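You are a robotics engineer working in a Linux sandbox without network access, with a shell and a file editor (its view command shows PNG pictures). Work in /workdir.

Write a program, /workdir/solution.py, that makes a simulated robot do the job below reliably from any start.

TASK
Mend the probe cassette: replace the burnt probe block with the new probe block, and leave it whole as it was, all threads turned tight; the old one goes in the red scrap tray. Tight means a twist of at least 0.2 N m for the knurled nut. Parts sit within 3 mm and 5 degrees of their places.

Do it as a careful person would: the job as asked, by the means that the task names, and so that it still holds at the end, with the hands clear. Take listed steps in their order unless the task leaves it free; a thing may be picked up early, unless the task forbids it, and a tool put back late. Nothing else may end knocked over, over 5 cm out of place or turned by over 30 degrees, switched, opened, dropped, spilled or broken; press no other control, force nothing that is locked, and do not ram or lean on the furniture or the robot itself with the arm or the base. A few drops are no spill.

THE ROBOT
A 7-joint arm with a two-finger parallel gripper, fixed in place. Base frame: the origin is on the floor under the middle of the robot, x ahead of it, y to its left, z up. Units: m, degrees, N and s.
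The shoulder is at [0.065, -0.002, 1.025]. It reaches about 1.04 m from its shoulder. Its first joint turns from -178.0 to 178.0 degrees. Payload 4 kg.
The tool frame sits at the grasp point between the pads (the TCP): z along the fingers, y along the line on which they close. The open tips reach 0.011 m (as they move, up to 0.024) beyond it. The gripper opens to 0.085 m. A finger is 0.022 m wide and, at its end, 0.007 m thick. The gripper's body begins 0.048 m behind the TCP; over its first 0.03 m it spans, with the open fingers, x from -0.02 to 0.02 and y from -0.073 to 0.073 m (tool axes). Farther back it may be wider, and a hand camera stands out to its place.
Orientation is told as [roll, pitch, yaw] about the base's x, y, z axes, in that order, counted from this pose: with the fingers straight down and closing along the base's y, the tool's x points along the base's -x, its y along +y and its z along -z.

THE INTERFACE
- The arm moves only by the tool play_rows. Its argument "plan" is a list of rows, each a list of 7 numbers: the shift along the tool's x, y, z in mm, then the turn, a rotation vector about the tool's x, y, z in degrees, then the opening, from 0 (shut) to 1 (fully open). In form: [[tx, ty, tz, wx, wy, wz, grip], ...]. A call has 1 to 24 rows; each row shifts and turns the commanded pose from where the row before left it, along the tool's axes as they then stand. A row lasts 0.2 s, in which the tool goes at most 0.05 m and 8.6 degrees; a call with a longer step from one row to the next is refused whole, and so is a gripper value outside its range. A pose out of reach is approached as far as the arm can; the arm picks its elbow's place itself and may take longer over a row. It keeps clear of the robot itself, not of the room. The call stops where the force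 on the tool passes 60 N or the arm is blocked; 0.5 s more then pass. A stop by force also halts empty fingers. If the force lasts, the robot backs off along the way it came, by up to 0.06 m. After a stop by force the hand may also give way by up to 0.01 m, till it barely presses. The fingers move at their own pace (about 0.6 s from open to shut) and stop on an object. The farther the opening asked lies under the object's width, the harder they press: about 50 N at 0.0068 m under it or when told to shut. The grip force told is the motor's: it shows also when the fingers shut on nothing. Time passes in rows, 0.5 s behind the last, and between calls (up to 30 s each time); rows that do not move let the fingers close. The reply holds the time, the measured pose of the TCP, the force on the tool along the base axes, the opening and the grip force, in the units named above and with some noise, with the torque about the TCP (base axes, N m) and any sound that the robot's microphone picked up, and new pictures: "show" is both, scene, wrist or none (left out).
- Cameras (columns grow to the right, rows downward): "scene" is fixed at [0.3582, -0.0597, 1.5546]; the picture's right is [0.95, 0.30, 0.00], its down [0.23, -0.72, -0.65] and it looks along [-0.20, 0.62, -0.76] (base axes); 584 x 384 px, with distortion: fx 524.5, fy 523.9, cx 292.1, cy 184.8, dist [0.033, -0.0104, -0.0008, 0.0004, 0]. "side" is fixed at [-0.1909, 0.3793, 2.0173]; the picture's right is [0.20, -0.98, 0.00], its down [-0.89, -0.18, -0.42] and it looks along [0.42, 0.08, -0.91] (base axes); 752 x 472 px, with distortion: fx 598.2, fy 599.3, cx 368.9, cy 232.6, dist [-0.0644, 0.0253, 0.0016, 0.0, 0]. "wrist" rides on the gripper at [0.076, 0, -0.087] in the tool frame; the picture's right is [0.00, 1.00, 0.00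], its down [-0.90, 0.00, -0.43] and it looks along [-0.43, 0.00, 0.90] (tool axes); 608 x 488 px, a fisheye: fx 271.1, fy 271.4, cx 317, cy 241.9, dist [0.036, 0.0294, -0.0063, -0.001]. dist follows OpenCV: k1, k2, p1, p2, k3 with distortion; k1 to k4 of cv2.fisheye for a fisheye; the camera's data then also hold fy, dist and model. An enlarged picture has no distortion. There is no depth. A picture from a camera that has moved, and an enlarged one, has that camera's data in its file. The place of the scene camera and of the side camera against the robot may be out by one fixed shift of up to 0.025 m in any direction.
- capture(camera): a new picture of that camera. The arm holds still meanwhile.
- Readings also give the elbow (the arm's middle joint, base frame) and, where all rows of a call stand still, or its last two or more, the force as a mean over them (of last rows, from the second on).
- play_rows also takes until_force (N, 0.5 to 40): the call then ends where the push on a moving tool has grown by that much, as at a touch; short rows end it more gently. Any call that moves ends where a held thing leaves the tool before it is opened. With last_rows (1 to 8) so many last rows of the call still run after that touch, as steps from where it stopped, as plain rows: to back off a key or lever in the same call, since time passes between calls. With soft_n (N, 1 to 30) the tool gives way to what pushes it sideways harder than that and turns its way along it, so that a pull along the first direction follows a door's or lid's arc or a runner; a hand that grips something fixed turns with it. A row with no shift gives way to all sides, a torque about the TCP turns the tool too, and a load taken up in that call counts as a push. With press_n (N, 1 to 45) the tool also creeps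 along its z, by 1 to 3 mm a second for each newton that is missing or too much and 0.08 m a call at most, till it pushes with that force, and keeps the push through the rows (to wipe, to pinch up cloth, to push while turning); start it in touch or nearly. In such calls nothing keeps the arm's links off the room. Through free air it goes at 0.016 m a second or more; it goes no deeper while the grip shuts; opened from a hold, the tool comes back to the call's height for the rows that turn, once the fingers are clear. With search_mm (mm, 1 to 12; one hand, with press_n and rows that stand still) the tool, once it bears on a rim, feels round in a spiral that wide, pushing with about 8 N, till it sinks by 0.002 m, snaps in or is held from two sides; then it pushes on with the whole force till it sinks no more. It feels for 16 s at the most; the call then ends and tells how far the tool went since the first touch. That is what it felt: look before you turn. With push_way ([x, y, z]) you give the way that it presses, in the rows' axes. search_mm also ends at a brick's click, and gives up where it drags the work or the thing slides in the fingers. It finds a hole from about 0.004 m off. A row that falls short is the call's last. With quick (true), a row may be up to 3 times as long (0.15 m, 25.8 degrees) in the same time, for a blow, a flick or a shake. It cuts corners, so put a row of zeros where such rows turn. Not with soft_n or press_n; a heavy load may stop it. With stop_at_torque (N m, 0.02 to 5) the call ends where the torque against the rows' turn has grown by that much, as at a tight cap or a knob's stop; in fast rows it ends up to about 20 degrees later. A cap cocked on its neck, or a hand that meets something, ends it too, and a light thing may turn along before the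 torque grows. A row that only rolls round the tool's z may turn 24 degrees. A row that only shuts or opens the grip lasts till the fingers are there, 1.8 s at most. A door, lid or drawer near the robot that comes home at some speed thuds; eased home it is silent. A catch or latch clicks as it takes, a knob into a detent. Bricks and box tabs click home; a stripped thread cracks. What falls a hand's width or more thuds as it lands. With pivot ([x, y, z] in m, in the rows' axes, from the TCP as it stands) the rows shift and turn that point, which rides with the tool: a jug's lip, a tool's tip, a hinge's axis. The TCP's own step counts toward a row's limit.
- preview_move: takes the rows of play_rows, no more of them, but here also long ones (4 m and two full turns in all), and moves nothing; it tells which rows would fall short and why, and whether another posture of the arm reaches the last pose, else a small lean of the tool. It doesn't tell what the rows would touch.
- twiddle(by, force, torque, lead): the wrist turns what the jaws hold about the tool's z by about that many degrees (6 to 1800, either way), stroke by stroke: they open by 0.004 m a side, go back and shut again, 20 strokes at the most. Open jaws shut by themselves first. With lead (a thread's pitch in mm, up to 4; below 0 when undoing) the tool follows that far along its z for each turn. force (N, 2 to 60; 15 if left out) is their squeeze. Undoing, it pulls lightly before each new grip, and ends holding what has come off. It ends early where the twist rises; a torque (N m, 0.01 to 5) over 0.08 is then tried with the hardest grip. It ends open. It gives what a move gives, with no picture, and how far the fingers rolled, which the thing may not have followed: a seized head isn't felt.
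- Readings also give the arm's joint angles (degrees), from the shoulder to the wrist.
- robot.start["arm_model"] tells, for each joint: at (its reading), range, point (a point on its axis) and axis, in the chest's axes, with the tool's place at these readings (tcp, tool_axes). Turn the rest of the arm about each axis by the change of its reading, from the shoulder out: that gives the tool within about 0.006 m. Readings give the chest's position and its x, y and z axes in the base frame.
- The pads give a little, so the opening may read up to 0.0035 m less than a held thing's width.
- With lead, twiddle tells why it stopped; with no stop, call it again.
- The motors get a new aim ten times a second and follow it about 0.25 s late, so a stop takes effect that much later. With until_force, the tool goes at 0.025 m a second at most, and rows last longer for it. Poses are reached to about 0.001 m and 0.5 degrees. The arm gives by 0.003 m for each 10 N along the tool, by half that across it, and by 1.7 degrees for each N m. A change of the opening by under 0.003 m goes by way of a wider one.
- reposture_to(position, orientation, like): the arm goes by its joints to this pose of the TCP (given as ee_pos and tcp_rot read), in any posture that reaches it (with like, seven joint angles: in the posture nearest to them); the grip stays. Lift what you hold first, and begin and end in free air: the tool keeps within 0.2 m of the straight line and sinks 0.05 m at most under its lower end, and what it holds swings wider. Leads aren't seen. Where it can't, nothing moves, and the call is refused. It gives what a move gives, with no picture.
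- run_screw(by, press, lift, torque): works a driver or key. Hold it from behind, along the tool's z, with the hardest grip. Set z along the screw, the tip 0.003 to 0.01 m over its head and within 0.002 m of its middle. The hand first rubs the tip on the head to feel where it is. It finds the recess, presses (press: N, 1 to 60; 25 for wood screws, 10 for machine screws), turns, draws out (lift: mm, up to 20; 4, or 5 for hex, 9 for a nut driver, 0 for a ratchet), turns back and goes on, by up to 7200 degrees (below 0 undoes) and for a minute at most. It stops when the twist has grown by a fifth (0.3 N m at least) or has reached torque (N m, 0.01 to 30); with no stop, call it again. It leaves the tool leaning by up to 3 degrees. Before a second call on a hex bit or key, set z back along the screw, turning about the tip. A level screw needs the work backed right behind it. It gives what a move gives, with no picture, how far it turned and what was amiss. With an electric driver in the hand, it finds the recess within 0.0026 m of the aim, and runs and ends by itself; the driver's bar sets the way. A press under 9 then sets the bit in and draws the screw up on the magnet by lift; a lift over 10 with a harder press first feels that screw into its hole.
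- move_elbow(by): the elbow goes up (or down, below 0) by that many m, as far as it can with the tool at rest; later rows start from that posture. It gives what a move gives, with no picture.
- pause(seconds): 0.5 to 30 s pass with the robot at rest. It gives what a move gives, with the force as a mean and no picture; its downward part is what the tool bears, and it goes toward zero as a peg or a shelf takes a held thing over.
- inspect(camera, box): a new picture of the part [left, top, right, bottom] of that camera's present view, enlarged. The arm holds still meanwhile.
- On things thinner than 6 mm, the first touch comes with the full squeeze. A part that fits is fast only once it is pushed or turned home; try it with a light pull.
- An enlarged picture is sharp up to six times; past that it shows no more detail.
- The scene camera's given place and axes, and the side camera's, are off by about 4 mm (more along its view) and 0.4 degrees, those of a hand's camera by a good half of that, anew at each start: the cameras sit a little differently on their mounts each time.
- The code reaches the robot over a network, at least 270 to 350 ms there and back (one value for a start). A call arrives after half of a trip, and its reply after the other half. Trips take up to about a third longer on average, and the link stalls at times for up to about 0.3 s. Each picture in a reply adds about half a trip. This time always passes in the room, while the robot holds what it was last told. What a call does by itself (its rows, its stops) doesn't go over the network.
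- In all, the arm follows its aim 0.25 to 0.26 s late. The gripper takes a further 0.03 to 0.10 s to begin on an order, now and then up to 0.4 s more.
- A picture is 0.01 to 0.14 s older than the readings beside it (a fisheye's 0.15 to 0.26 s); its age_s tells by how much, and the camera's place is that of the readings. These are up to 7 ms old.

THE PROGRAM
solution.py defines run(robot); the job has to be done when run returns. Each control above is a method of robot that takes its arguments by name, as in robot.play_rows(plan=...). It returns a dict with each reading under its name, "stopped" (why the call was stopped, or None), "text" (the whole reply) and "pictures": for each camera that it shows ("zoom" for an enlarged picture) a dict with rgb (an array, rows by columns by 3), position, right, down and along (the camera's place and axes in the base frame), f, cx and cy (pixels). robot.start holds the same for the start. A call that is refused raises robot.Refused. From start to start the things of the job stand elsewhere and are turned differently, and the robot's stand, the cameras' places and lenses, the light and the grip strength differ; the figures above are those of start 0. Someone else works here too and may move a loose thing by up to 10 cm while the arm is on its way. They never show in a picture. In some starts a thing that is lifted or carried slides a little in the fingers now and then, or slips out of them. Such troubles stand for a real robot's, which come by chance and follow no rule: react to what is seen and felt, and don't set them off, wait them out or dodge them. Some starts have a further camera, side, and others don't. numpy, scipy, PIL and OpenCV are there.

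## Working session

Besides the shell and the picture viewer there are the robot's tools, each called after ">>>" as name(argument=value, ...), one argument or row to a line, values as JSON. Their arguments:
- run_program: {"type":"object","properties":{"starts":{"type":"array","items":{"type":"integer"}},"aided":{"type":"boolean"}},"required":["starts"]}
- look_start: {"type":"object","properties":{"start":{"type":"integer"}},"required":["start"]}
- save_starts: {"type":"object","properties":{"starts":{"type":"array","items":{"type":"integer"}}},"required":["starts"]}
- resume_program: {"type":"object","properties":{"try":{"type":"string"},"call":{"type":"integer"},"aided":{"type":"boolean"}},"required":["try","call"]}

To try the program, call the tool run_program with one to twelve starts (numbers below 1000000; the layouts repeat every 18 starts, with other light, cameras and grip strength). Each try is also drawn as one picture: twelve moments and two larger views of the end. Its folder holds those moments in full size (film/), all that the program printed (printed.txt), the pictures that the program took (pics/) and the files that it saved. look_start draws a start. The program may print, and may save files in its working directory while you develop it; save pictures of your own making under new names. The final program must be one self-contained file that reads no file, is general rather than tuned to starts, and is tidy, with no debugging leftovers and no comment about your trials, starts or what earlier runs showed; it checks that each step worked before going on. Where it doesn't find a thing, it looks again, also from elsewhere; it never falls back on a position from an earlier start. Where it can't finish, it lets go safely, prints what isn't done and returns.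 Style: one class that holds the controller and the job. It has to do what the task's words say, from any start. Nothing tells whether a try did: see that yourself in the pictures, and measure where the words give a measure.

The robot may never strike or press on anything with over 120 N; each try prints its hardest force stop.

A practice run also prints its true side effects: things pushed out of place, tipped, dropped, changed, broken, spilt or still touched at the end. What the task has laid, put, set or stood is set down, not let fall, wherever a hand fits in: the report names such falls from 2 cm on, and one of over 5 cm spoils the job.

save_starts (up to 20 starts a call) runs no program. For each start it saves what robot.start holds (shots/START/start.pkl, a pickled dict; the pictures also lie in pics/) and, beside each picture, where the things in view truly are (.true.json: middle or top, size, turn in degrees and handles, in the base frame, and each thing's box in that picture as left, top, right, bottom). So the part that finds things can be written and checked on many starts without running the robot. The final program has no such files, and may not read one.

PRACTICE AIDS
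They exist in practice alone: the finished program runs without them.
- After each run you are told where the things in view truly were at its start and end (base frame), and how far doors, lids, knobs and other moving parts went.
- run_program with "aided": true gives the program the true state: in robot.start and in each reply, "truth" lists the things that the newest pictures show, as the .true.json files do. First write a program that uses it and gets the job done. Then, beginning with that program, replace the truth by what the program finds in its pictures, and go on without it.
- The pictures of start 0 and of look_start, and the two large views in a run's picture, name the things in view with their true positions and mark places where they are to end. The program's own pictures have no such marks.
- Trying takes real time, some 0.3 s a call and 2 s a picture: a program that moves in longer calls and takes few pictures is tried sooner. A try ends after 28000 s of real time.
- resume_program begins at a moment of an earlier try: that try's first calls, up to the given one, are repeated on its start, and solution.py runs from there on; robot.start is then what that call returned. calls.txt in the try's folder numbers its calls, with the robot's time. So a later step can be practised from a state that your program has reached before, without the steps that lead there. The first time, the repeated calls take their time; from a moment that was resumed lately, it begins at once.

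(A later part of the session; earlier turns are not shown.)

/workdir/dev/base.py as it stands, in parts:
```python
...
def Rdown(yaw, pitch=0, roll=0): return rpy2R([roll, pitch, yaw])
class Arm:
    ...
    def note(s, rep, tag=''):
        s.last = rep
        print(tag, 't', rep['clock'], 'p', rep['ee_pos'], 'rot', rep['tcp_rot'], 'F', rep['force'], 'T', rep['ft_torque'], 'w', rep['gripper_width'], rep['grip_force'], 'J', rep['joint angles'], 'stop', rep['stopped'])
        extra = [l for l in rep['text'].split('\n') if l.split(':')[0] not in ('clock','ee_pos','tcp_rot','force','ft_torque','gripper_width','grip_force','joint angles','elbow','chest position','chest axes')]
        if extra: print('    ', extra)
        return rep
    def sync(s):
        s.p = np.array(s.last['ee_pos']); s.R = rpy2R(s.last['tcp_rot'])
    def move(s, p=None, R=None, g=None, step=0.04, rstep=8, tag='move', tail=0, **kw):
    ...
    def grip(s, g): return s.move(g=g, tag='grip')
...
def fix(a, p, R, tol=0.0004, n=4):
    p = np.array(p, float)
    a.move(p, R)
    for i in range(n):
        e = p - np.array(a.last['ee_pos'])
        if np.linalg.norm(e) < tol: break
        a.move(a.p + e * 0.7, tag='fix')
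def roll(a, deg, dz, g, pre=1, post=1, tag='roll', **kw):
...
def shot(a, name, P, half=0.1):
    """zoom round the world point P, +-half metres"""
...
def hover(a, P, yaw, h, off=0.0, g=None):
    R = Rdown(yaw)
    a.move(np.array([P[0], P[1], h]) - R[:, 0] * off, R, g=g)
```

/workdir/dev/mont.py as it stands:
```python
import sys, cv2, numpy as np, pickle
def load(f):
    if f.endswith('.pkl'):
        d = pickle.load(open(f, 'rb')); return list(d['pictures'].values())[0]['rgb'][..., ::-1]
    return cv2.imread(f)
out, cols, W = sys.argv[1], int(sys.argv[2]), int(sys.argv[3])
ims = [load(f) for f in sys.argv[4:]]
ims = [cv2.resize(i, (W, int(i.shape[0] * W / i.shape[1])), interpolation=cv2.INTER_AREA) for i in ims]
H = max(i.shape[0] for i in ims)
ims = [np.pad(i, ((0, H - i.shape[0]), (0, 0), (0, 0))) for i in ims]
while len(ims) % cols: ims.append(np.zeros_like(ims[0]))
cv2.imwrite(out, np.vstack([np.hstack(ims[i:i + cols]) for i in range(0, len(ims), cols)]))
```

View /tmp/a.png

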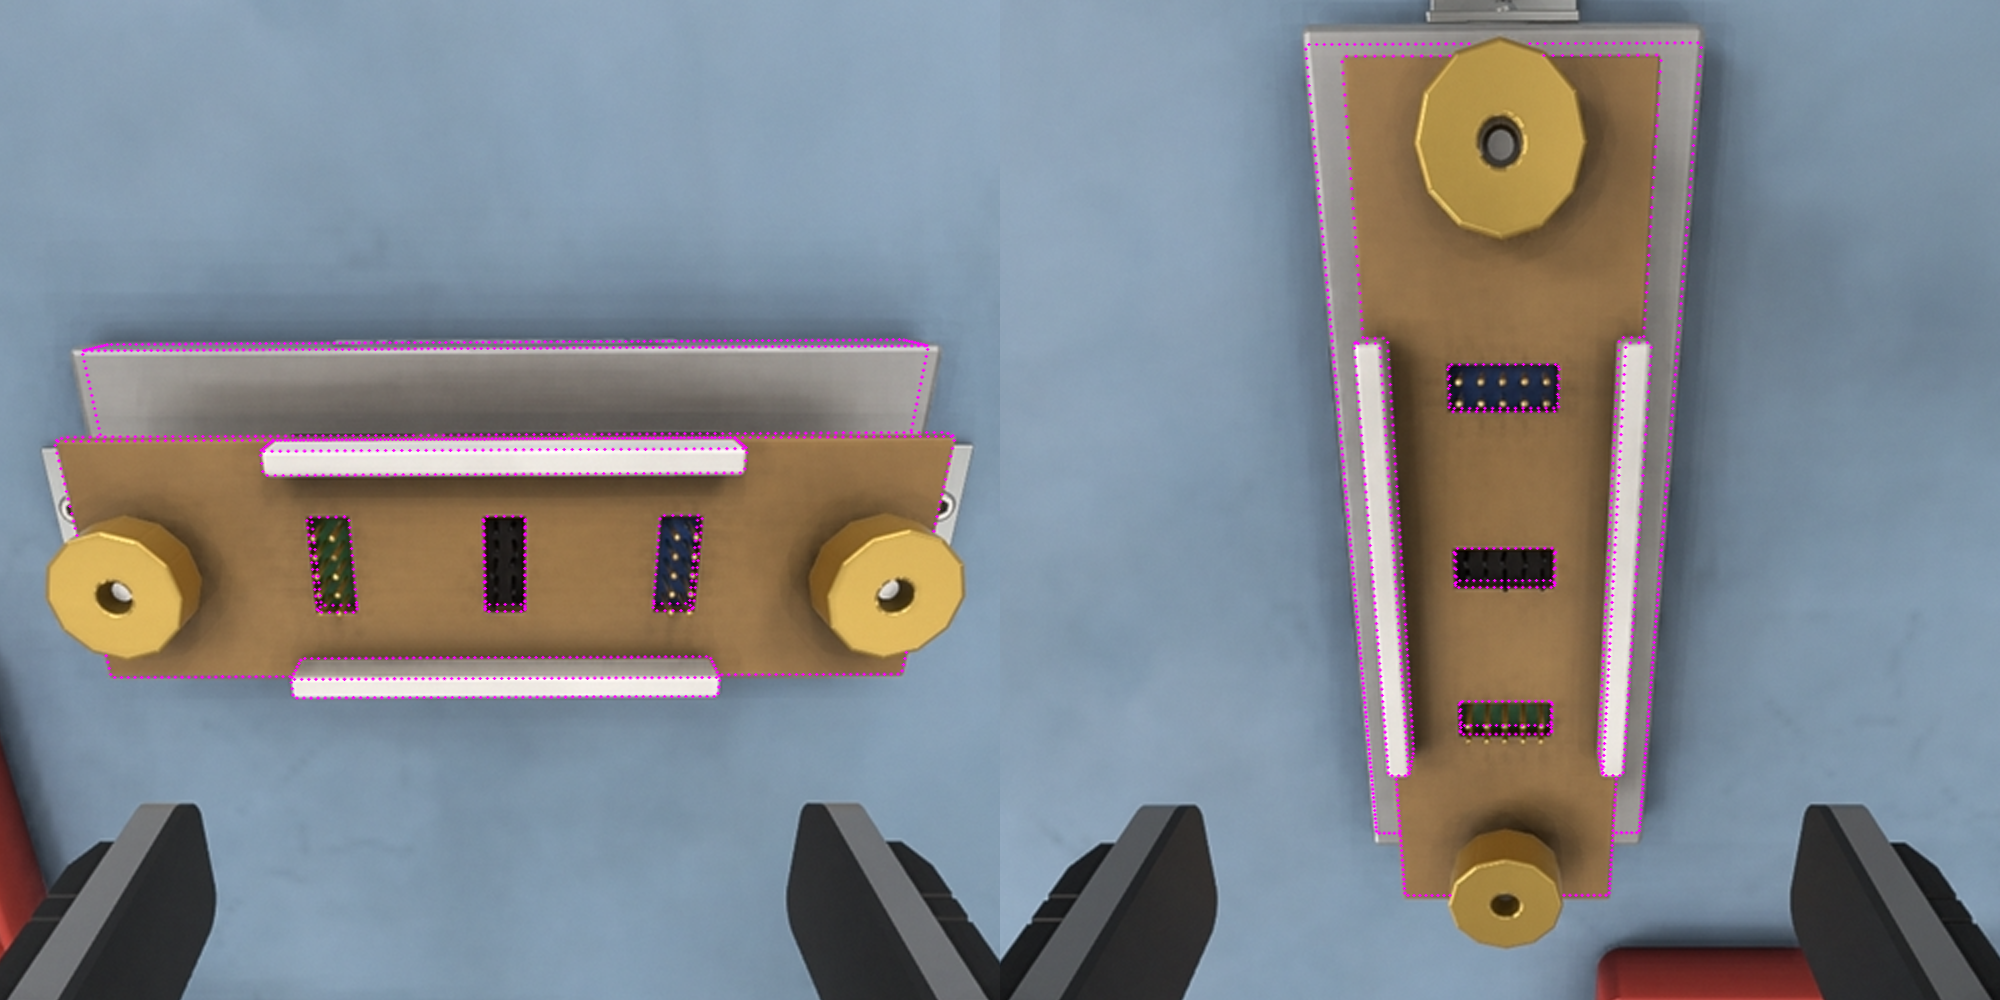

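```bash
cd /workdir; python3 - <<'EOF'
s=open('dev/base.py').read()
s=s.replace("a.move(np.array([P[0], P[1], h]) - R[:, 0] * off, R, g=g)","a.move(np.array([P[0], P[1], h]) - R[:, 0] * off, R, g=g, tail=4)")
open('dev/base.py','w').write(s)
EOF
cat > dev/e7.py <<'EOF'
def run(robot):
    a = Arm(robot)
    a.note(robot.pause(seconds=0.5)); a.sync()
    R = Rdown(-90); C = np.array([0.488, 0.26, 0.77])
    P = [0.488, 0.26]
    a.move([*P, 0.85], R, g=0.046 / 0.085)
    fix(a, [*P, 0.81], R)
    fix(a, [*P, 0.788], R)
    a.grip(0.027 / 0.085)
    a.move(a.p + [0, 0, 0.05], step=0.005, until_force=15, tail=2, tag='lift')
    shot(a, 'old_hand', a.p - [0, 0, 0.015], 0.035)
    a.move([0.578, 0.05, 0.84], R)
    a.move([0.578, 0.05, 0.785], R)
    a.move([0.578, 0.05, 0.77], R, step=0.002, until_force=4, tag='touch')
    a.grip(0.046 / 0.085)
    a.move([0.578, 0.05, 0.86], R, g=1)
    for k, yaw in enumerate([-90, -180]):
        hover(a, [0.578, 0.05], yaw, 0.84, 0.02); shot(a, f'tray{k}', [0.578, 0.05, 0.75], 0.10)
    for k, yaw in enumerate([-180, -90, 0]):
        hover(a, C, yaw, 0.84, 0.0); shot(a, f'open{k}', C, 0.11); shot(a, f'pocket{k}', C - [0, 0, 0.01], 0.03)
    N = np.array([0.62, 0.421, 0.75])
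    for k, yaw in enumerate([0, -90, -180]):
        hover(a, N, yaw, 0.80, 0.0); shot(a, f'nutb{k}', N, 0.025)
    a.move(a.p + [0, 0, 0.05])
    B = np.array([0.443, 0.413, 0.76])
    hover(a, B, -180, 0.85)
    for k, yaw in enumerate([-180, -90, -10]):
        hover(a, B, yaw, 0.82, 0.0); shot(a, f'blk{k}', B, 0.035)
    Rb = Rdown(-52)
    a.move([*B[:2], 0.82], Rb, g=0.046 / 0.085)
    fix(a, [*B[:2], 0.774], Rb)
    a.grip(0.027 / 0.085)
    a.move(a.p + [0, 0, 0.07], tail=3)
    shot(a, 'new_hand', a.p - [0, 0, 0.015], 0.035)
    a.move([*P, 0.845], R)
    fix(a, [*P, 0.80], R)
    shot(a, 'new_over', a.p - [0, 0, 0.015], 0.035)
    a.move([*P, 0.785], R, step=0.001, until_force=5, tag='touch')
    a.grip(0.046 / 0.085)
    a.move([*P, 0.85], R)
    for name, w, z, px in [('ret', 0.044, 0.7635, 0.58), ('guide', 0.052, 0.7625, 0.399)]:
        py = 0.2203
        a.move([px, py, 0.85], R, g=(w + 0.014) / 0.085)
        a.move([px, py, 0.785], R)
        fix(a, [px, py, z], R)
        a.grip((w - 0.005) / 0.085)
        a.move(a.p + [0, 0, 0.075], tail=3)
        shot(a, name + '_hand', a.p + [0, 0.045, -0.02], 0.06)
        a.move([*P, 0.84], R)
        fix(a, [*P, 0.831], R)
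        rep = a.move([*P, 0.795], R, step=0.002, until_force=5, tag='touch')
        shot(a, name + '_down', a.p + [0, 0.045, -0.02], 0.06)
        a.grip((w + 0.014) / 0.085)
        a.move([*P, 0.85], R)
    for (y, py) in [(0.334, 0.421)]:
        a.move([0.62, py, 0.85], R, g=0.45)
        a.move([0.62, py, 0.79], R)
        fix(a, [0.62, py, 0.768], R)
        a.grip(0.24)
        a.move([0.62, py, 0.85], R)
        a.move([0.488, y, 0.85], Rdown(-30))
        fix(a, [0.488, y, 0.836], Rdown(-30))
        shot(a, 'nut_over', a.p - [0, 0, 0.02], 0.03)
        rep = a.move(a.p - [0, 0, 0.016], step=0.001, until_force=4, tag='touch')
        print([t for t in shot(a, 'nut_on', a.p - [0, 0, 0.02], 0.03)['truth'] if 'nut' in t['name']])
EOF
cat dev/base.py dev/e7.py > solution.py
```

```text
(no output)
```

>>> resume_program(
  try="007_start8",
  call=141,
  aided=true,
)

```text
start 8: the program ran to its end; ended at 494 s after 115 calls; force stops 0; side effects: probe nut is still touched; picture: runs/008_start8/film.png
truly, at the start (base frame, m): probe block middle [0.488, 0.296, 0.775], turned -90.0 degrees; probe block middle [0.488, 0.224, 0.775], turned -90.0 degrees; new probe block middle [0.443, 0.413, 0.761], turned -52.0 degrees; retainer plate middle [0.488, 0.26, 0.782], turned -90.0 degrees; guide plate middle [0.488, 0.26, 0.793], turned -90.0 degrees; knurled nut middle [0.488, 0.334, 0.799], turned -90.0 degrees; knurled nut middle [0.488, 0.186, 0.799], turned -90.0 degrees; burnt probe block middle [0.488, 0.26, 0.775], turned -90.0 degrees; red scrap tray top [0.578, 0.05, 0.744], turned -90.0 degrees
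truly, at the end (base frame, m): probe block middle [0.488, 0.296, 0.775], turned -90.0 degrees; probe block middle [0.488, 0.224, 0.775], turned -90.0 degrees; new probe block middle [0.488, 0.26, 0.775], turned -90.0 degrees; retainer plate middle [0.489, 0.26, 0.782], turned -90.0 degrees; guide plate middle [0.488, 0.261, 0.793], turned -90.0 degrees; knurled nut middle [0.489, 0.334, 0.813], turned 135.0 degrees; knurled nut middle [0.62, 0.359, 0.749], turned 75.0 degrees; burnt probe block middle [0.577, 0.05, 0.765], turned -90.0 degrees; red scrap tray top [0.578, 0.05, 0.744], turned -90.0 degrees; leaflet middle [0.79, 0.266, 0.873], turned -97.0 degrees; scrap tray middle [0.578, 0.05, 0.752], turned -90.0 degrees; thumb nut middle [0.58, 0.752, 0.753], turned -90.0 degrees
joints allow a turn about the tool's z of: [220.0, -140.0]"]
grip t 483.5 p [0.6201, 0.4206, 0.7684] rot [0.0, 0.1, -89.9] F [0.5, -0.6, -0.3] T [0.0, 0.03, 0.01] w 0.0252 24.8 J [24.9, 79.3, -59.9, 33.4, 58.8, 83.3, 36.6] stop None
     ['mean force: [-0.27, -0.1, 0.2]', "joints allow a turn about the tool's z of: [220.0, -140.0]"]
move t 484.9 p [0.6184, 0.4214, 0.8502] rot [0.0, 0.1, -89.9] F [0.2, 0.7, 0.1] T [-0.05, 0.03, -0.02] w 0.0252 24.8 J [26.8, 74.3, -62.2, 27.7, 58.3, 91.7, 39.0] stop None
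     ["joints allow a turn about the tool's z of: [220.0, -130.0]"]
move t 487.3 p [0.4863, 0.3331, 0.8501] rot [0.0, 0.0, -29.7] F [0.4, -0.3, -0.9] T [-0.01, 0.0, -0.01] w 0.0252 24.8 J [5.5, 64.9, -74.4, 80.8, 62.3, 80.0, 69.9] stop None
     ["joints allow a turn about the tool's z of: [330.0, -110.0]"]
move t 488.5 p [0.4856, 0.3341, 0.8365] rot [-0.1, 0.1, -29.8] F [0.4, 0.9, 0.4] T [0.0, 0.03, -0.01] w 0.0252 25.4 J [5.8, 65.9, -73.4, 81.4, 63.0, 78.7, 69.4] stop None
     ["joints allow a turn about the tool's z of: [330.0, -110.0]"]
fix t 489.5 p [0.4876, 0.3335, 0.8361] rot [-0.1, 0.1, -29.8] F [0.7, 0.1, 0.1] T [0.02, 0.02, -0.02] w 0.0252 25.3 J [5.7, 66.0, -73.4, 81.1, 63.0, 78.8, 69.7] stop None
     ["joints allow a turn about the tool's z of: [330.0, -110.0]"]
fix t 490.6 p [0.4882, 0.3343, 0.8361] rot [-0.1, 0.1, -29.8] F [-0.2, -0.6, -0.3] T [0.01, 0.01, -0.01] w 0.0252 25.6 J [5.8, 66.1, -73.3, 80.9, 63.0, 78.8, 69.8] stop None
     ["joints allow a turn about the tool's z of: [330.0, -110.0]"]
touch t 493.2 p [0.4888, 0.334, 0.8318] rot [-0.2, 0.1, -29.8] F [-0.2, 0.1, 0.4] T [0.04, 0.05, 0.03] w 0.0252 25.2 J [5.8, 66.3, -73.0, 81.0, 63.2, 78.4, 69.8] stop stopped in row 7: the force on the tool changed by as much as was asked; the commanded pose now lies on the row's line, as far along as the tool got
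     ["joints allow a turn about the tool's z of: [330.0, -110.0]", "stopped in row 7: the force on the tool changed by as much as was asked; the commanded pose now lies on the row's line, as far along as the tool got"]
[{'name': 'knurled nut', 'centre': [0.489, 0.334, 0.813], 'size': [0.026, 0.026, 0.018], 'yaw': 135.0, 'tilt': 1, 'foot_top_z': [0.803, 0.822]}, {'name': 'knurled nut', 'centre': [0.62, 0.359, 0.749], 'size': [0.026, 0.026, 0.018], 'yaw': 75.0, 'tilt': 0, 'foot_top_z': [0.74, 0.758]}, {'name': 'thumb nut', 'centre': [0.58, 0.752, 0.753], 'size': [0.026, 0.026, 0.018], 'yaw': -90.0, 'tilt': 0, 'foot_top_z': [0.744, 0.762]}]
```

```bash
cd /workdir; R=$(ls -d runs/* | tail -1); echo $R; grep -v "joints allow" $R/printed.txt | cut -c1-130 | grep -B1 '^pull\|^lift\|^touch\|^grip' | grep -v '^--\|^  '; tail -2 $R/calls.txt; python3 dev/mont.py /tmp/a.png 4 450 $R/{old_hand,tray0,pocket0,pocket1,nutb0,blk0,blk1,blk2,new_over,guide_down,nut_over,nut_on}.pkl
```

```text
runs/008_start8
fix t 343.7 p [0.4882, 0.2596, 0.7885] rot [-0.2, -0.1, -89.8] F [-0.7, 0.1, -0.6] T [0.01, 0.0, 0.01] w 0.0463 0.0 J [4.3, 54.0, 
grip t 344.9 p [0.4883, 0.2595, 0.7884] rot [-0.2, -0.1, -89.8] F [0.6, -0.7, 0.8] T [0.03, -0.02, 0.0] w 0.0318 25.0 J [4.3, 54.0
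lift t 348.3 p [0.4888, 0.2596, 0.8372] rot [-0.1, -0.1, -89.8] F [-0.5, -0.3, 1.0] T [-0.02, 0.0, 0.02] w 0.0318 24.7 J [3.0, 49.
move t 352.1 p [0.5779, 0.0503, 0.7834] rot [-0.1, -0.2, -89.8] F [-0.2, -0.1, 0.2] T [0.0, 0.03, 0.01] w 0.0318 24.8 J [-20.7, 56
touch t 354.1 p [0.5765, 0.0491, 0.7782] rot [-0.2, -0.2, -89.8] F [-0.4, 1.1, -0.1] T [0.03, 0.0, 0.06] w 0.0318 24.9 J [-20.6, 5
grip t 355.3 p [0.5766, 0.0492, 0.7782] rot [-0.2, -0.1, -89.8] F [0.3, -0.1, -0.8] T [0.01, 0.01, 0.0] w 0.0461 0.0 J [-20.6, 56.
fix t 409.9 p [0.4431, 0.4132, 0.7742] rot [0.1, 0.1, -52.1] F [0.1, 0.1, 0.6] T [-0.03, -0.01, -0.03] w 0.0458 0.0 J [17.5, 70.8,
grip t 411.1 p [0.4432, 0.4132, 0.7742] rot [0.1, 0.1, -52.1] F [0.0, 0.0, -0.5] T [0.0, 0.01, 0.01] w 0.032 25.3 J [17.5, 70.8, -
fix t 420.5 p [0.488, 0.2592, 0.8007] rot [0.0, 0.2, -90.0] F [0.2, 1.0, -1.0] T [-0.02, 0.02, 0.01] w 0.032 25.5 J [-2.9, 62.2, -
touch t 425.3 p [0.4885, 0.26, 0.7881] rot [-0.1, 0.3, -90.0] F [-2.3, 1.7, 0.5] T [0.05, 0.04, -0.02] w 0.032 24.9 J [-2.8, 63.7,
grip t 426.5 p [0.4891, 0.2593, 0.7881] rot [-0.1, 0.3, -90.0] F [-0.1, 0.4, 0.6] T [0.03, 0.02, 0.02] w 0.0459 0.0 J [-2.9, 63.7,
fix t 433.8 p [0.5802, 0.2204, 0.7638] rot [0.1, -0.2, -90.4] F [-0.7, 0.1, -0.1] T [0.0, -0.01, 0.0] w 0.0579 0.1 J [-5.4, 69.6, 
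grip t 435.2 p [0.5803, 0.2203, 0.764] rot [0.2, -0.2, -90.5] F [0.4, 0.2, 0.6] T [0.08, 0.0, 0.03] w 0.0439 31.1 J [-5.4, 69.6, -
fix t 444.1 p [0.4891, 0.26, 0.8311] rot [0.1, -0.2, -90.5] F [-0.5, -0.1, -1.5] T [0.0, -0.02, -0.01] w 0.0439 30.9 J [-3.1, 59.8
touch t 448.5 p [0.4886, 0.26, 0.802] rot [0.1, -0.1, -90.5] F [-0.3, 0.4, -0.3] T [-0.01, 0.05, -0.03] w 0.0439 31.1 J [-2.7, 62.
grip t 450.2 p [0.4886, 0.26, 0.8021] rot [0.1, -0.1, -90.5] F [0.3, 0.0, 1.1] T [-0.02, 0.0, -0.02] w 0.0576 0.1 J [-2.7, 62.3, -
fix t 459.5 p [0.3987, 0.2205, 0.7628] rot [0.1, -0.1, -90.0] F [-0.2, 0.4, 0.1] T [0.0, 0.0, 0.02] w 0.0665 0.1 J [-5.1, 59.1, -6
grip t 460.9 p [0.3987, 0.2203, 0.7619] rot [0.1, -0.1, -90.0] F [0.6, -0.1, 0.4] T [0.04, -0.02, 0.02] w 0.0518 31.3 J [-5.0, 59.
fix t 466.7 p [0.4881, 0.2599, 0.831] rot [0.1, -0.1, -90.0] F [-0.4, 0.2, -0.6] T [-0.02, -0.01, 0.0] w 0.0518 31.4 J [-3.0, 59.4
touch t 470.3 p [0.4883, 0.2605, 0.8083] rot [0.1, -0.1, -90.0] F [0.4, -0.9, 0.0] T [-0.01, -0.03, 0.0] w 0.0518 31.0 J [-2.7, 61
grip t 472.1 p [0.4883, 0.2606, 0.8083] rot [0.1, -0.1, -90.0] F [-0.2, 0.2, -0.1] T [0.01, 0.02, -0.02] w 0.0665 0.0 J [-2.7, 61.
fix t 482.2 p [0.6201, 0.4206, 0.7685] rot [0.0, 0.1, -89.9] F [-0.7, 0.3, 0.6] T [0.0, 0.01, -0.03] w 0.0384 0.0 J [24.9, 79.2, -
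grip t 483.5 p [0.6201, 0.4206, 0.7684] rot [0.0, 0.1, -89.9] F [0.5, -0.6, -0.3] T [0.0, 0.03, 0.01] w 0.0252 24.8 J [24.9, 79.3,
fix t 490.6 p [0.4882, 0.3343, 0.8361] rot [-0.1, 0.1, -29.8] F [-0.2, -0.6, -0.3] T [0.01, 0.01, -0.01] w 0.0252 25.6 J [5.8, 66.
touch t 493.2 p [0.4888, 0.334, 0.8318] rot [-0.2, 0.1, -29.8] F [-0.2, 0.1, 0.4] T [0.04, 0.05, 0.03] w 0.0252 25.2 J [5.8, 66.3,
255 493.2 s play_rows
256 493.6 s inspect
```

View /tmp/a.png

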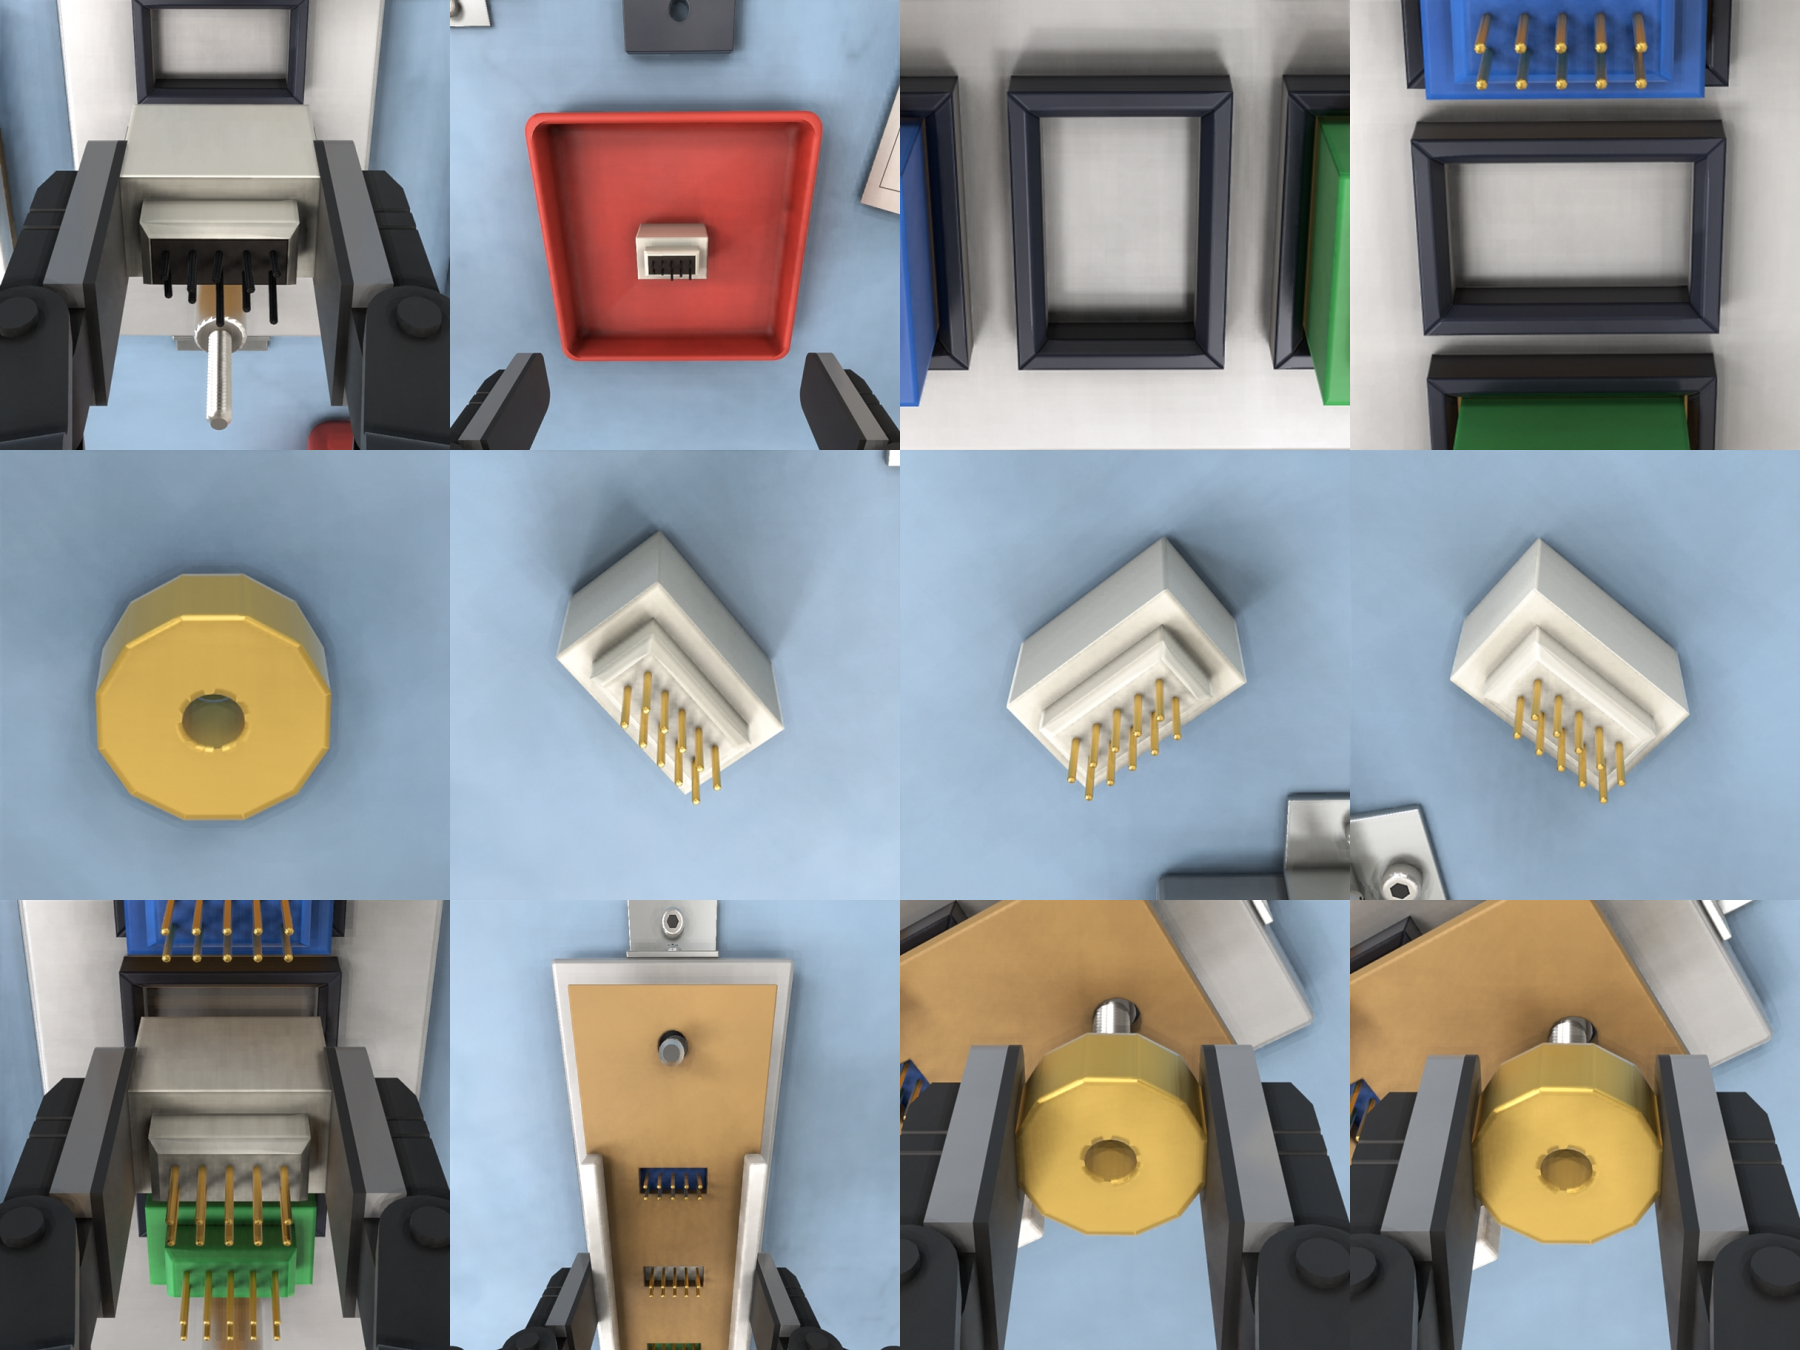

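```bash
cd /workdir; cat > dev/e8.py <<'EOF'
def nutz(a, name='x'):
    print('   NUT', [(t['centre'], t['foot_top_z'], t['yaw'], t['tilt']) for t in shot(a, name, a.p - [0, 0, 0.02], 0.03)['truth'] if 'knurled' in t['name']][:1])
def run(robot):
    a = Arm(robot); a.g = 0.24
    a.note(robot.play_rows(plan=[[0, 0, 0, 0, 0, 0, 0.24]] * 4, press_n=5, search_mm=2), 'search'); a.sync()
    nutz(a, 'seated')
    R = Rdown(-30)
    a.move([0.488, 0.334, a.p[2]], R)
    roll(a, 240, 0.667, 0.24, press_n=3, tag='first', pre=0); a.sync()
    nutz(a)
    roll(a, -240, 0, 0.42, post=0, tag='back')
    z = a.p[2]
    for i in range(7):
        fix(a, [0.488, 0.334, z], R, tol=0.0008, n=1)
        rep = roll(a, 240, 0.667, 0.26, tag='on', stop_at_torque=0.12); z -= 0.000667
        if i in (0, 6): nutz(a)
        if rep['stopped']: break
        roll(a, -240, 0, 0.42, post=0, tag='back')
    a.grip(0.15)
    for i in range(12):
        rep = a.note(robot.play_rows(plan=[[0, 0, 8 / 360, 0, 0, 8, 0.15]] * 5, stop_at_torque=0.08), 'slow')
        if rep['stopped']: break
        if i == 5:
            a.sync(); roll(a, -240, 0, 0.42, post=0, tag='back'); a.grip(0.15)
    nutz(a)
    for i in range(14):
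        rep = a.note(robot.play_rows(plan=[[0, 0, 0, 0, 0, 2, 0.15]] + [[0, 0, 0, 0, 0, 0, 0.15]] * 2), 'tight')
        if abs(rep['ft_torque'][2]) > 0.45: break
    nutz(a)
    a.grip(0.42); a.grip(0.15)
    for i in range(14):
        rep = a.note(robot.play_rows(plan=[[0, 0, 0, 0, 0, -1.5, 0.15]] + [[0, 0, 0, 0, 0, 0, 0.15]] * 2), 'loosen')
    a.note(robot.twiddle(by=180, force=20, torque=0.35, lead=1.0), 'twiddle')
    nutz(a)
    a.grip(0.15)
    for i in range(10):
        rep = a.note(robot.play_rows(plan=[[0, 0, 0, 0, 0, -1.5, 0.15]] + [[0, 0, 0, 0, 0, 0, 0.15]] * 2), 'loosen')
EOF
cat dev/base.py dev/e8.py > solution.py
```

```text
(no output)
```

>>> resume_program(
  try="008_start8",
  call=255,
  aided=true,
)

```text
start 8: the program ran to its end; ended at 676 s after 88 calls; force stops 0; side effects: probe nut is still touched; picture: runs/009_start8/film.png
truly, at the start (base frame, m): probe block middle [0.488, 0.296, 0.775], turned -90.0 degrees; probe block middle [0.488, 0.224, 0.775], turned -90.0 degrees; new probe block middle [0.443, 0.413, 0.761], turned -52.0 degrees; retainer plate middle [0.488, 0.26, 0.782], turned -90.0 degrees; guide plate middle [0.488, 0.26, 0.793], turned -90.0 degrees; knurled nut middle [0.488, 0.334, 0.799], turned -90.0 degrees; knurled nut middle [0.488, 0.186, 0.799], turned -90.0 degrees; burnt probe block middle [0.488, 0.26, 0.775], turned -90.0 degrees; red scrap tray top [0.578, 0.05, 0.744], turned -90.0 degrees
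truly, at the end (base frame, m): probe block middle [0.488, 0.296, 0.775], turned -90.0 degrees; probe block middle [0.488, 0.224, 0.775], turned -90.0 degrees; new probe block middle [0.488, 0.26, 0.775], turned -90.0 degrees; retainer plate middle [0.489, 0.26, 0.782], turned -90.0 degrees; guide plate middle [0.488, 0.261, 0.793], turned -90.0 degrees; knurled nut middle [0.488, 0.334, 0.799], turned 115.0 degrees; knurled nut middle [0.62, 0.359, 0.749], turned 75.0 degrees; burnt probe block middle [0.577, 0.05, 0.765], turned -90.0 degrees; red scrap tray top [0.578, 0.05, 0.744], turned -90.0 degrees; leaflet middle [0.79, 0.266, 0.873], turned -97.0 degrees; scrap tray middle [0.578, 0.05, 0.752], turned -90.0 degrees; thumb nut middle [0.58, 0.752, 0.753], turned -90.0 degrees
 -360.0]"]
loosen t 664.9 p [0.4878, 0.3338, 0.8161] rot [0.0, -0.1, 59.8] F [-0.9, 0.3, 0.5] T [-0.11, 0.12, -0.16] w 0.0255 52.2 J [40.2, 44.9, 4.1, 83.9, -3.7, 51.2, -155.1] stop None
     ['mean force: [0.02, 0.02, -0.25]', "joints allow a turn about the tool's z of: [60.0, -360.0]"]
loosen t 666.3 p [0.4878, 0.3338, 0.8161] rot [0.0, 0.0, 61.3] F [-0.3, -0.2, 0.4] T [0.07, -0.12, -0.22] w 0.0255 52.0 J [40.0, 44.9, 3.7, 83.9, -3.4, 51.3, -153.9] stop None
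     ['mean force: [0.08, -0.04, -0.09]', "joints allow a turn about the tool's z of: [60.0, -360.0]"]
loosen t 667.7 p [0.4878, 0.3338, 0.8161] rot [0.0, 0.0, 63.0] F [0.5, -0.6, 0.8] T [-0.08, 0.15, -0.19] w 0.0255 51.7 J [39.7, 44.9, 3.3, 83.9, -3.0, 51.3, -152.5] stop None
     ['mean force: [-0.47, 0.61, 0.59]', "joints allow a turn about the tool's z of: [60.0, -360.0]"]
loosen t 669.1 p [0.4878, 0.3338, 0.816] rot [0.0, 0.0, 64.6] F [0.7, 0.0, -0.8] T [-0.07, 0.14, -0.19] w 0.0255 52.0 J [39.5, 44.9, 2.9, 83.9, -2.7, 51.3, -151.2] stop None
     ['mean force: [-0.13, 0.41, 0.38]', "joints allow a turn about the tool's z of: [60.0, -360.0]"]
loosen t 670.6 p [0.4878, 0.3338, 0.816] rot [0.0, 0.0, 66.1] F [-0.5, 0.2, 1.9] T [-0.04, 0.0, -0.13] w 0.0255 51.7 J [39.3, 44.9, 2.6, 83.8, -2.4, 51.3, -149.9] stop None
     ['mean force: [-0.03, 0.03, 0.4]', "joints allow a turn about the tool's z of: [60.0, -360.0]"]
loosen t 672.0 p [0.4878, 0.3338, 0.816] rot [0.0, 0.0, 67.6] F [-1.7, -0.5, 1.1] T [0.09, -0.11, -0.22] w 0.0255 51.7 J [39.1, 44.9, 2.2, 83.8, -2.0, 51.2, -148.6] stop None
     ['mean force: [0.01, 0.02, 0.61]', "joints allow a turn about the tool's z of: [70.0, -360.0]"]
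loosen t 673.4 p [0.4878, 0.3338, 0.816] rot [0.0, 0.0, 69.0] F [-0.5, -0.5, 1.2] T [0.06, -0.18, -0.16] w 0.0255 52.1 J [38.9, 44.9, 1.9, 83.8, -1.7, 51.2, -147.4] stop None
     ['mean force: [-0.1, 0.19, 0.86]', "joints allow a turn about the tool's z of: [70.0, -360.0]"]
loosen t 674.9 p [0.4878, 0.3338, 0.816] rot [0.0, 0.0, 70.7] F [0.4, 0.9, -0.3] T [0.05, -0.08, -0.21] w 0.0255 51.7 J [38.6, 45.0, 1.5, 83.8, -1.4, 51.2, -146.1] stop None
     ['mean force: [-0.26, 0.09, 0.55]', "joints allow a turn about the tool's z of: [70.0, -360.0]"]
loosen t 676.3 p [0.4879, 0.3338, 0.816] rot [0.1, 0.1, 72.1] F [-1.5, -1.7, 3.1] T [-0.12, 0.15, -0.11] w 0.0255 51.1 J [38.5, 45.0, 1.1, 83.6, -1.0, 51.4, -145.0] stop None
     ['mean force: [-2.6, -1.98, 2.95]', "joints allow a turn about the tool's z of: [70.0, -360.0]"]
```

```bash
cd /workdir; R=$(ls -d runs/* | tail -1); echo $R; sed -e 's/"joints allow[^"]*"//' -e 's/ J \[[^]]*\]//' $R/printed.txt | grep -v '^ *\[\]\|^ *\[.mean force[^]]*\]., \]\|^move\|^fix' | cut -c1-330
```

```text
runs/009_start8
search t 496.4 p [0.4882, 0.334, 0.8244] rot [-0.3, 0.2, -29.8] F [-0.7, -0.3, 0.2] T [0.03, 0.0, 0.06] w 0.0256 25.7 stop stopped in row 4: it sank and bears again, or is held from two sides; the commanded pose is now the measured one
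     ['mean force: [-1.76, -0.8, 2.37]', , 'the tool went since the first touch: [-0.0011, -0.0001, -0.0079]', 'stopped in row 4: it sank and bears again, or is held from two sides; the commanded pose is now the measured one']
   NUT [([0.488, 0.334, 0.805], [0.796, 0.814], 135.0, 0)]
first t 505.2 p [0.4878, 0.334, 0.8233] rot [-0.1, 0.0, 89.8] F [-0.1, 0.5, 1.5] T [0.02, 0.05, -0.05] w 0.0256 24.3 stop None
   NUT [([0.488, 0.334, 0.805], [0.796, 0.814], -105.0, 0)]
back t 510.7 p [0.4886, 0.3343, 0.8225] rot [0.2, 0.1, -29.8] F [0.3, 0.3, -0.2] T [-0.01, -0.05, 0.0] w 0.0365 0.2 stop None
on t 517.4 p [0.488, 0.334, 0.8222] rot [0.2, 0.1, 89.9] F [-0.2, -0.6, 0.0] T [0.07, -0.04, -0.04] w 0.0251 14.9 stop None
   NUT [([0.488, 0.334, 0.804], [0.795, 0.813], 15.0, 0)]
back t 522.3 p [0.4875, 0.3345, 0.822] rot [0.0, 0.1, -29.3] F [0.2, -0.2, 0.5] T [0.0, -0.01, 0.01] w 0.0355 0.0 stop None
on t 529.0 p [0.488, 0.3338, 0.8216] rot [0.0, 0.0, 90.1] F [-1.2, -0.5, 0.7] T [0.03, 0.05, -0.06] w 0.0252 14.9 stop None
back t 533.4 p [0.4882, 0.3338, 0.822] rot [0.1, 0.2, -29.8] F [-0.4, -0.6, -0.6] T [0.0, 0.02, -0.02] w 0.0356 0.1 stop None
on t 540.0 p [0.4879, 0.3334, 0.821] rot [0.1, 0.2, 89.8] F [1.3, -2.6, 1.2] T [0.01, 0.01, -0.03] w 0.0256 14.7 stop None
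back t 544.5 p [0.4879, 0.3338, 0.8201] rot [-0.1, 0.0, -29.9] F [0.2, 0.1, 0.0] T [0.01, 0.0, -0.02] w 0.0355 0.0 stop None
on t 551.3 p [0.4878, 0.3342, 0.8202] rot [0.1, -0.1, 90.0] F [0.4, -0.7, 0.6] T [-0.03, 0.06, 0.01] w 0.0251 14.8 stop None
back t 555.9 p [0.4881, 0.3341, 0.8195] rot [0.1, -0.1, -29.8] F [0.4, -0.4, 0.8] T [-0.01, -0.02, -0.01] w 0.0356 0.0 stop None
on t 562.6 p [0.488, 0.3339, 0.8197] rot [0.2, -0.1, 90.1] F [-0.8, -0.9, 0.0] T [-0.05, 0.04, -0.02] w 0.0253 15.5 stop None
back t 567.1 p [0.4881, 0.3341, 0.8193] rot [0.2, -0.1, -29.6] F [-0.5, 0.0, -0.1] T [0.01, 0.01, 0.0] w 0.0355 0.1 stop None
on t 573.7 p [0.4881, 0.334, 0.8186] rot [0.1, -0.1, 90.1] F [0.7, -1.6, -0.2] T [0.05, 0.03, -0.02] w 0.0252 14.9 stop None
back t 578.1 p [0.4885, 0.3339, 0.8191] rot [-0.2, 0.2, -29.5] F [1.1, 0.8, 0.2] T [-0.03, -0.01, 0.03] w 0.0354 0.0 stop None
on t 585.0 p [0.488, 0.3343, 0.818] rot [0.0, 0.1, 89.6] F [-3.0, -5.6, 1.3] T [-0.03, 0.06, -0.04] w 0.0251 14.5 stop None
   NUT [([0.488, 0.334, 0.8], [0.791, 0.809], 16.0, 0)]
back t 590.8 p [0.4881, 0.3353, 0.8175] rot [0.1, 0.1, -29.7] F [-0.8, 1.0, -1.3] T [0.01, -0.01, -0.03] w 0.0358 0.0 stop None
grip t 592.0 p [0.4876, 0.3343, 0.8174] rot [-0.2, 0.0, -29.9] F [-1.8, -2.2, 0.5] T [-0.02, 0.05, 0.0] w 0.0253 52.4 stop None
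slow t 593.8 p [0.4879, 0.3345, 0.8173] rot [-0.2, 0.0, -70.0] F [2.0, -1.2, -0.2] T [-0.05, 0.01, 0.01] w 0.0253 52.0 stop None
slow t 596.4 p [0.4882, 0.3346, 0.8172] rot [-0.2, 0.0, -110.0] F [0.2, 0.5, 0.3] T [0.0, -0.01, -0.01] w 0.0253 51.9 stop None
slow t 598.2 p [0.4885, 0.3343, 0.8171] rot [-0.2, 0.0, -150.0] F [3.2, -2.2, -1.9] T [0.04, 0.0, 0.0] w 0.0253 51.7 stop None
slow t 600.1 p [0.4887, 0.3339, 0.8169] rot [-0.1, -0.3, 170.1] F [2.5, -1.9, -2.3] T [0.01, 0.0, -0.01] w 0.0253 51.7 stop None
slow t 602.0 p [0.4884, 0.3336, 0.8168] rot [0.0, 0.1, 129.7] F [2.3, -3.7, -0.2] T [0.01, 0.06, -0.05] w 0.0251 52.2 stop None
slow t 604.2 p [0.4881, 0.3333, 0.8169] rot [-0.1, 0.1, 93.1] F [0.2, -1.1, -0.1] T [-0.01, 0.06, -0.07] w 0.0251 51.8 stop stopped in row 5: the torque grew by the amount asked; the commanded pose is now the measured one
     [, 'stopped in row 5: the torque grew by the amount asked; the commanded pose is now the measured one']
   NUT [([0.488, 0.334, 0.799], [0.79, 0.808], 138.0, 0)]
tight t 606.9 p [0.4881, 0.3333, 0.8169] rot [-0.1, 0.1, 91.3] F [0.1, -0.7, 2.1] T [0.0, 0.05, 0.01] w 0.0251 52.2 stop None
tight t 608.4 p [0.4881, 0.3333, 0.8169] rot [-0.1, 0.1, 89.4] F [-0.3, -0.6, 2.7] T [0.07, 0.03, 0.04] w 0.0251 52.2 stop None
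tight t 609.8 p [0.4881, 0.3333, 0.8169] rot [-0.1, 0.1, 87.4] F [0.2, -0.9, 2.8] T [0.0, 0.01, 0.02] w 0.0251 51.5 stop None
tight t 611.2 p [0.4881, 0.3333, 0.8169] rot [-0.1, 0.1, 85.5] F [-1.8, -1.0, 2.7] T [-0.01, -0.03, 0.05] w 0.0251 52.1 stop None
tight t 612.6 p [0.488, 0.3333, 0.8169] rot [-0.1, 0.1, 83.3] F [-1.9, -1.8, 3.8] T [0.05, 0.07, 0.02] w 0.0251 51.4 stop None
tight t 614.1 p [0.488, 0.3334, 0.8169] rot [-0.1, 0.1, 81.3] F [-1.1, -1.0, 4.4] T [0.05, -0.08, 0.1] w 0.0251 51.8 stop None
tight t 615.5 p [0.488, 0.3334, 0.8169] rot [-0.1, 0.1, 79.5] F [-0.1, -0.5, 3.2] T [-0.14, 0.07, 0.13] w 0.0251 51.7 stop None
tight t 616.9 p [0.488, 0.3334, 0.8169] rot [-0.1, 0.2, 77.8] F [-1.4, -0.3, 1.9] T [0.01, -0.11, 0.13] w 0.0251 51.7 stop None
tight t 618.3 p [0.488, 0.3334, 0.8169] rot [-0.1, 0.3, 75.8] F [-2.1, -1.2, 3.0] T [-0.1, -0.02, 0.16] w 0.0251 51.8 stop None
tight t 619.8 p [0.4879, 0.3334, 0.8168] rot [-0.1, 0.1, 73.5] F [-1.8, -0.9, 3.7] T [0.03, 0.06, 0.18] w 0.0251 52.2 stop None
tight t 621.2 p [0.488, 0.3334, 0.8168] rot [-0.1, 0.2, 71.7] F [-2.2, -2.2, 4.3] T [0.07, -0.01, 0.07] w 0.0251 51.6 stop None
tight t 622.6 p [0.4879, 0.3334, 0.8168] rot [-0.1, 0.2, 69.8] F [-0.4, -0.7, 2.7] T [0.0, -0.1, 0.31] w 0.0252 52.0 stop None
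tight t 624.0 p [0.4879, 0.3335, 0.8168] rot [-0.1, 0.3, 67.7] F [-1.2, -1.7, 3.3] T [-0.01, -0.07, 0.26] w 0.0252 51.6 stop None
tight t 625.5 p [0.4879, 0.3335, 0.8168] rot [0.0, 0.3, 65.9] F [0.2, -0.2, 1.3] T [0.03, 0.12, 0.15] w 0.0252 51.5 stop None
   NUT [([0.488, 0.334, 0.799], [0.79, 0.808], 112.0, 0)]
grip t 627.2 p [0.4885, 0.3339, 0.8159] rot [0.0, 0.3, 65.2] F [-0.4, 0.3, -0.7] T [-0.01, 0.0, -0.01] w 0.0359 0.2 stop None
grip t 628.4 p [0.4881, 0.3341, 0.8162] rot [-0.1, 0.3, 65.2] F [-1.8, 1.0, 1.7] T [-0.12, 0.0, 0.08] w 0.0254 51.5 stop None
loosen t 629.8 p [0.4881, 0.3342, 0.8161] rot [0.0, 0.3, 66.7] F [-2.0, 0.2, 3.2] T [0.08, -0.05, -0.17] w 0.0248 51.6 stop None
loosen t 631.2 p [0.4881, 0.3342, 0.8161] rot [0.0, 0.2, 68.0] F [-2.0, 2.3, 0.0] T [-0.07, 0.11, -0.12] w 0.0248 51.9 stop None
loosen t 632.7 p [0.4881, 0.3342, 0.8161] rot [0.1, 0.2, 69.5] F [-1.9, 1.9, 2.3] T [0.04, -0.11, -0.13] w 0.0248 51.6 stop None
loosen t 634.1 p [0.4881, 0.3341, 0.8161] rot [0.1, 0.1, 71.0] F [-2.7, 2.1, 2.8] T [-0.11, 0.05, -0.1] w 0.0248 51.3 stop None
loosen t 635.5 p [0.4881, 0.3341, 0.8161] rot [0.1, 0.1, 72.6] F [-2.4, 2.5, 1.2] T [0.04, -0.15, -0.04] w 0.0248 52.0 stop None
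loosen t 636.9 p [0.4881, 0.3341, 0.8161] rot [0.1, 0.0, 74.1] F [-1.6, 1.7, 1.4] T [0.1, -0.11, -0.15] w 0.0248 51.7 stop None
loosen t 638.4 p [0.4881, 0.3341, 0.8161] rot [0.1, 0.0, 75.5] F [-0.5, 1.5, 0.5] T [-0.01, -0.04, -0.03] w 0.0248 51.6 stop None
loosen t 639.8 p [0.4881, 0.3341, 0.8161] rot [0.1, 0.0, 77.0] F [-0.8, 0.1, 1.4] T [0.05, 0.01, -0.09] w 0.0248 51.5 stop None
loosen t 641.2 p [0.488, 0.3341, 0.8161] rot [-0.1, 0.0, 78.6] F [1.8, 2.2, 1.2] T [0.05, 0.14, -0.11] w 0.0252 52.4 stop None
loosen t 642.6 p [0.488, 0.3341, 0.8161] rot [0.0, 0.0, 80.3] F [2.7, 2.2, 1.1] T [0.06, 0.02, -0.07] w 0.0252 51.5 stop None
loosen t 644.1 p [0.488, 0.3341, 0.8161] rot [0.0, 0.0, 81.8] F [0.9, 1.2, -0.5] T [-0.07, 0.09, -0.01] w 0.0252 51.4 stop None
loosen t 645.5 p [0.488, 0.3341, 0.8161] rot [0.0, 0.0, 83.2] F [0.0, -0.9, -0.4] T [0.16, -0.05, -0.07] w 0.0252 51.7 stop None
loosen t 646.9 p [0.488, 0.3341, 0.8161] rot [0.0, 0.0, 84.9] F [-1.5, 2.6, 1.4] T [0.08, -0.09, -0.03] w 0.0252 51.6 stop None
loosen t 648.3 p [0.488, 0.3341, 0.8161] rot [0.0, -0.1, 86.3] F [0.3, 2.8, 0.9] T [0.0, 0.04, -0.05] w 0.0252 51.8 stop None
twiddle t 660.3 p [0.4878, 0.3338, 0.816] rot [0.0, -0.1, 57.5] F [0.4, 0.3, 0.2] T [0.02, -0.02, 0.01] w 0.0376 0.1 stop the twist at the wrist rose to the torque asked for
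     ['mean force: [-0.13, -0.04, -0.05]', 'fingers rolled: 21.0', 'strokes: 2', 'stopped: the twist at the wrist rose to the torque asked for']
   NUT [([0.488, 0.334, 0.799], [0.79, 0.808], 102.0, 0)]
grip t 662.0 p [0.4878, 0.3339, 0.8161] rot [0.0, -0.1, 57.5] F [-1.9, -0.2, 2.0] T [-0.1, -0.19, 0.04] w 0.0247 51.8 stop None
loosen t 663.4 p [0.4878, 0.3338, 0.8161] rot [0.0, -0.1, 58.6] F [0.1, 0.0, 0.8] T [-0.14, -0.07, -0.05] w 0.0255 51.3 stop None
loosen t 664.9 p [0.4878, 0.3338, 0.8161] rot [0.0, -0.1, 59.8] F [-0.9, 0.3, 0.5] T [-0.11, 0.12, -0.16] w 0.0255 52.2 stop None
loosen t 666.3 p [0.4878, 0.3338, 0.8161] rot [0.0, 0.0, 61.3] F [-0.3, -0.2, 0.4] T [0.07, -0.12, -0.22] w 0.0255 52.0 stop None
loosen t 667.7 p [0.4878, 0.3338, 0.8161] rot [0.0, 0.0, 63.0] F [0.5, -0.6, 0.8] T [-0.08, 0.15, -0.19] w 0.0255 51.7 stop None
loosen t 669.1 p [0.4878, 0.3338, 0.816] rot [0.0, 0.0, 64.6] F [0.7, 0.0, -0.8] T [-0.07, 0.14, -0.19] w 0.0255 52.0 stop None
loosen t 670.6 p [0.4878, 0.3338, 0.816] rot [0.0, 0.0, 66.1] F [-0.5, 0.2, 1.9] T [-0.04, 0.0, -0.13] w 0.0255 51.7 stop None
loosen t 672.0 p [0.4878, 0.3338, 0.816] rot [0.0, 0.0, 67.6] F [-1.7, -0.5, 1.1] T [0.09, -0.11, -0.22] w 0.0255 51.7 stop None
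loosen t 673.4 p [0.4878, 0.3338, 0.816] rot [0.0, 0.0, 69.0] F [-0.5, -0.5, 1.2] T [0.06, -0.18, -0.16] w 0.0255 52.1 stop None
loosen t 674.9 p [0.4878, 0.3338, 0.816] rot [0.0, 0.0, 70.7] F [0.4, 0.9, -0.3] T [0.05, -0.08, -0.21] w 0.0255 51.7 stop None
loosen t 676.3 p [0.4879, 0.3338, 0.816] rot [0.1, 0.1, 72.1] F [-1.5, -1.7, 3.1] T [-0.12, 0.15, -0.11] w 0.0255 51.1 stop None
```

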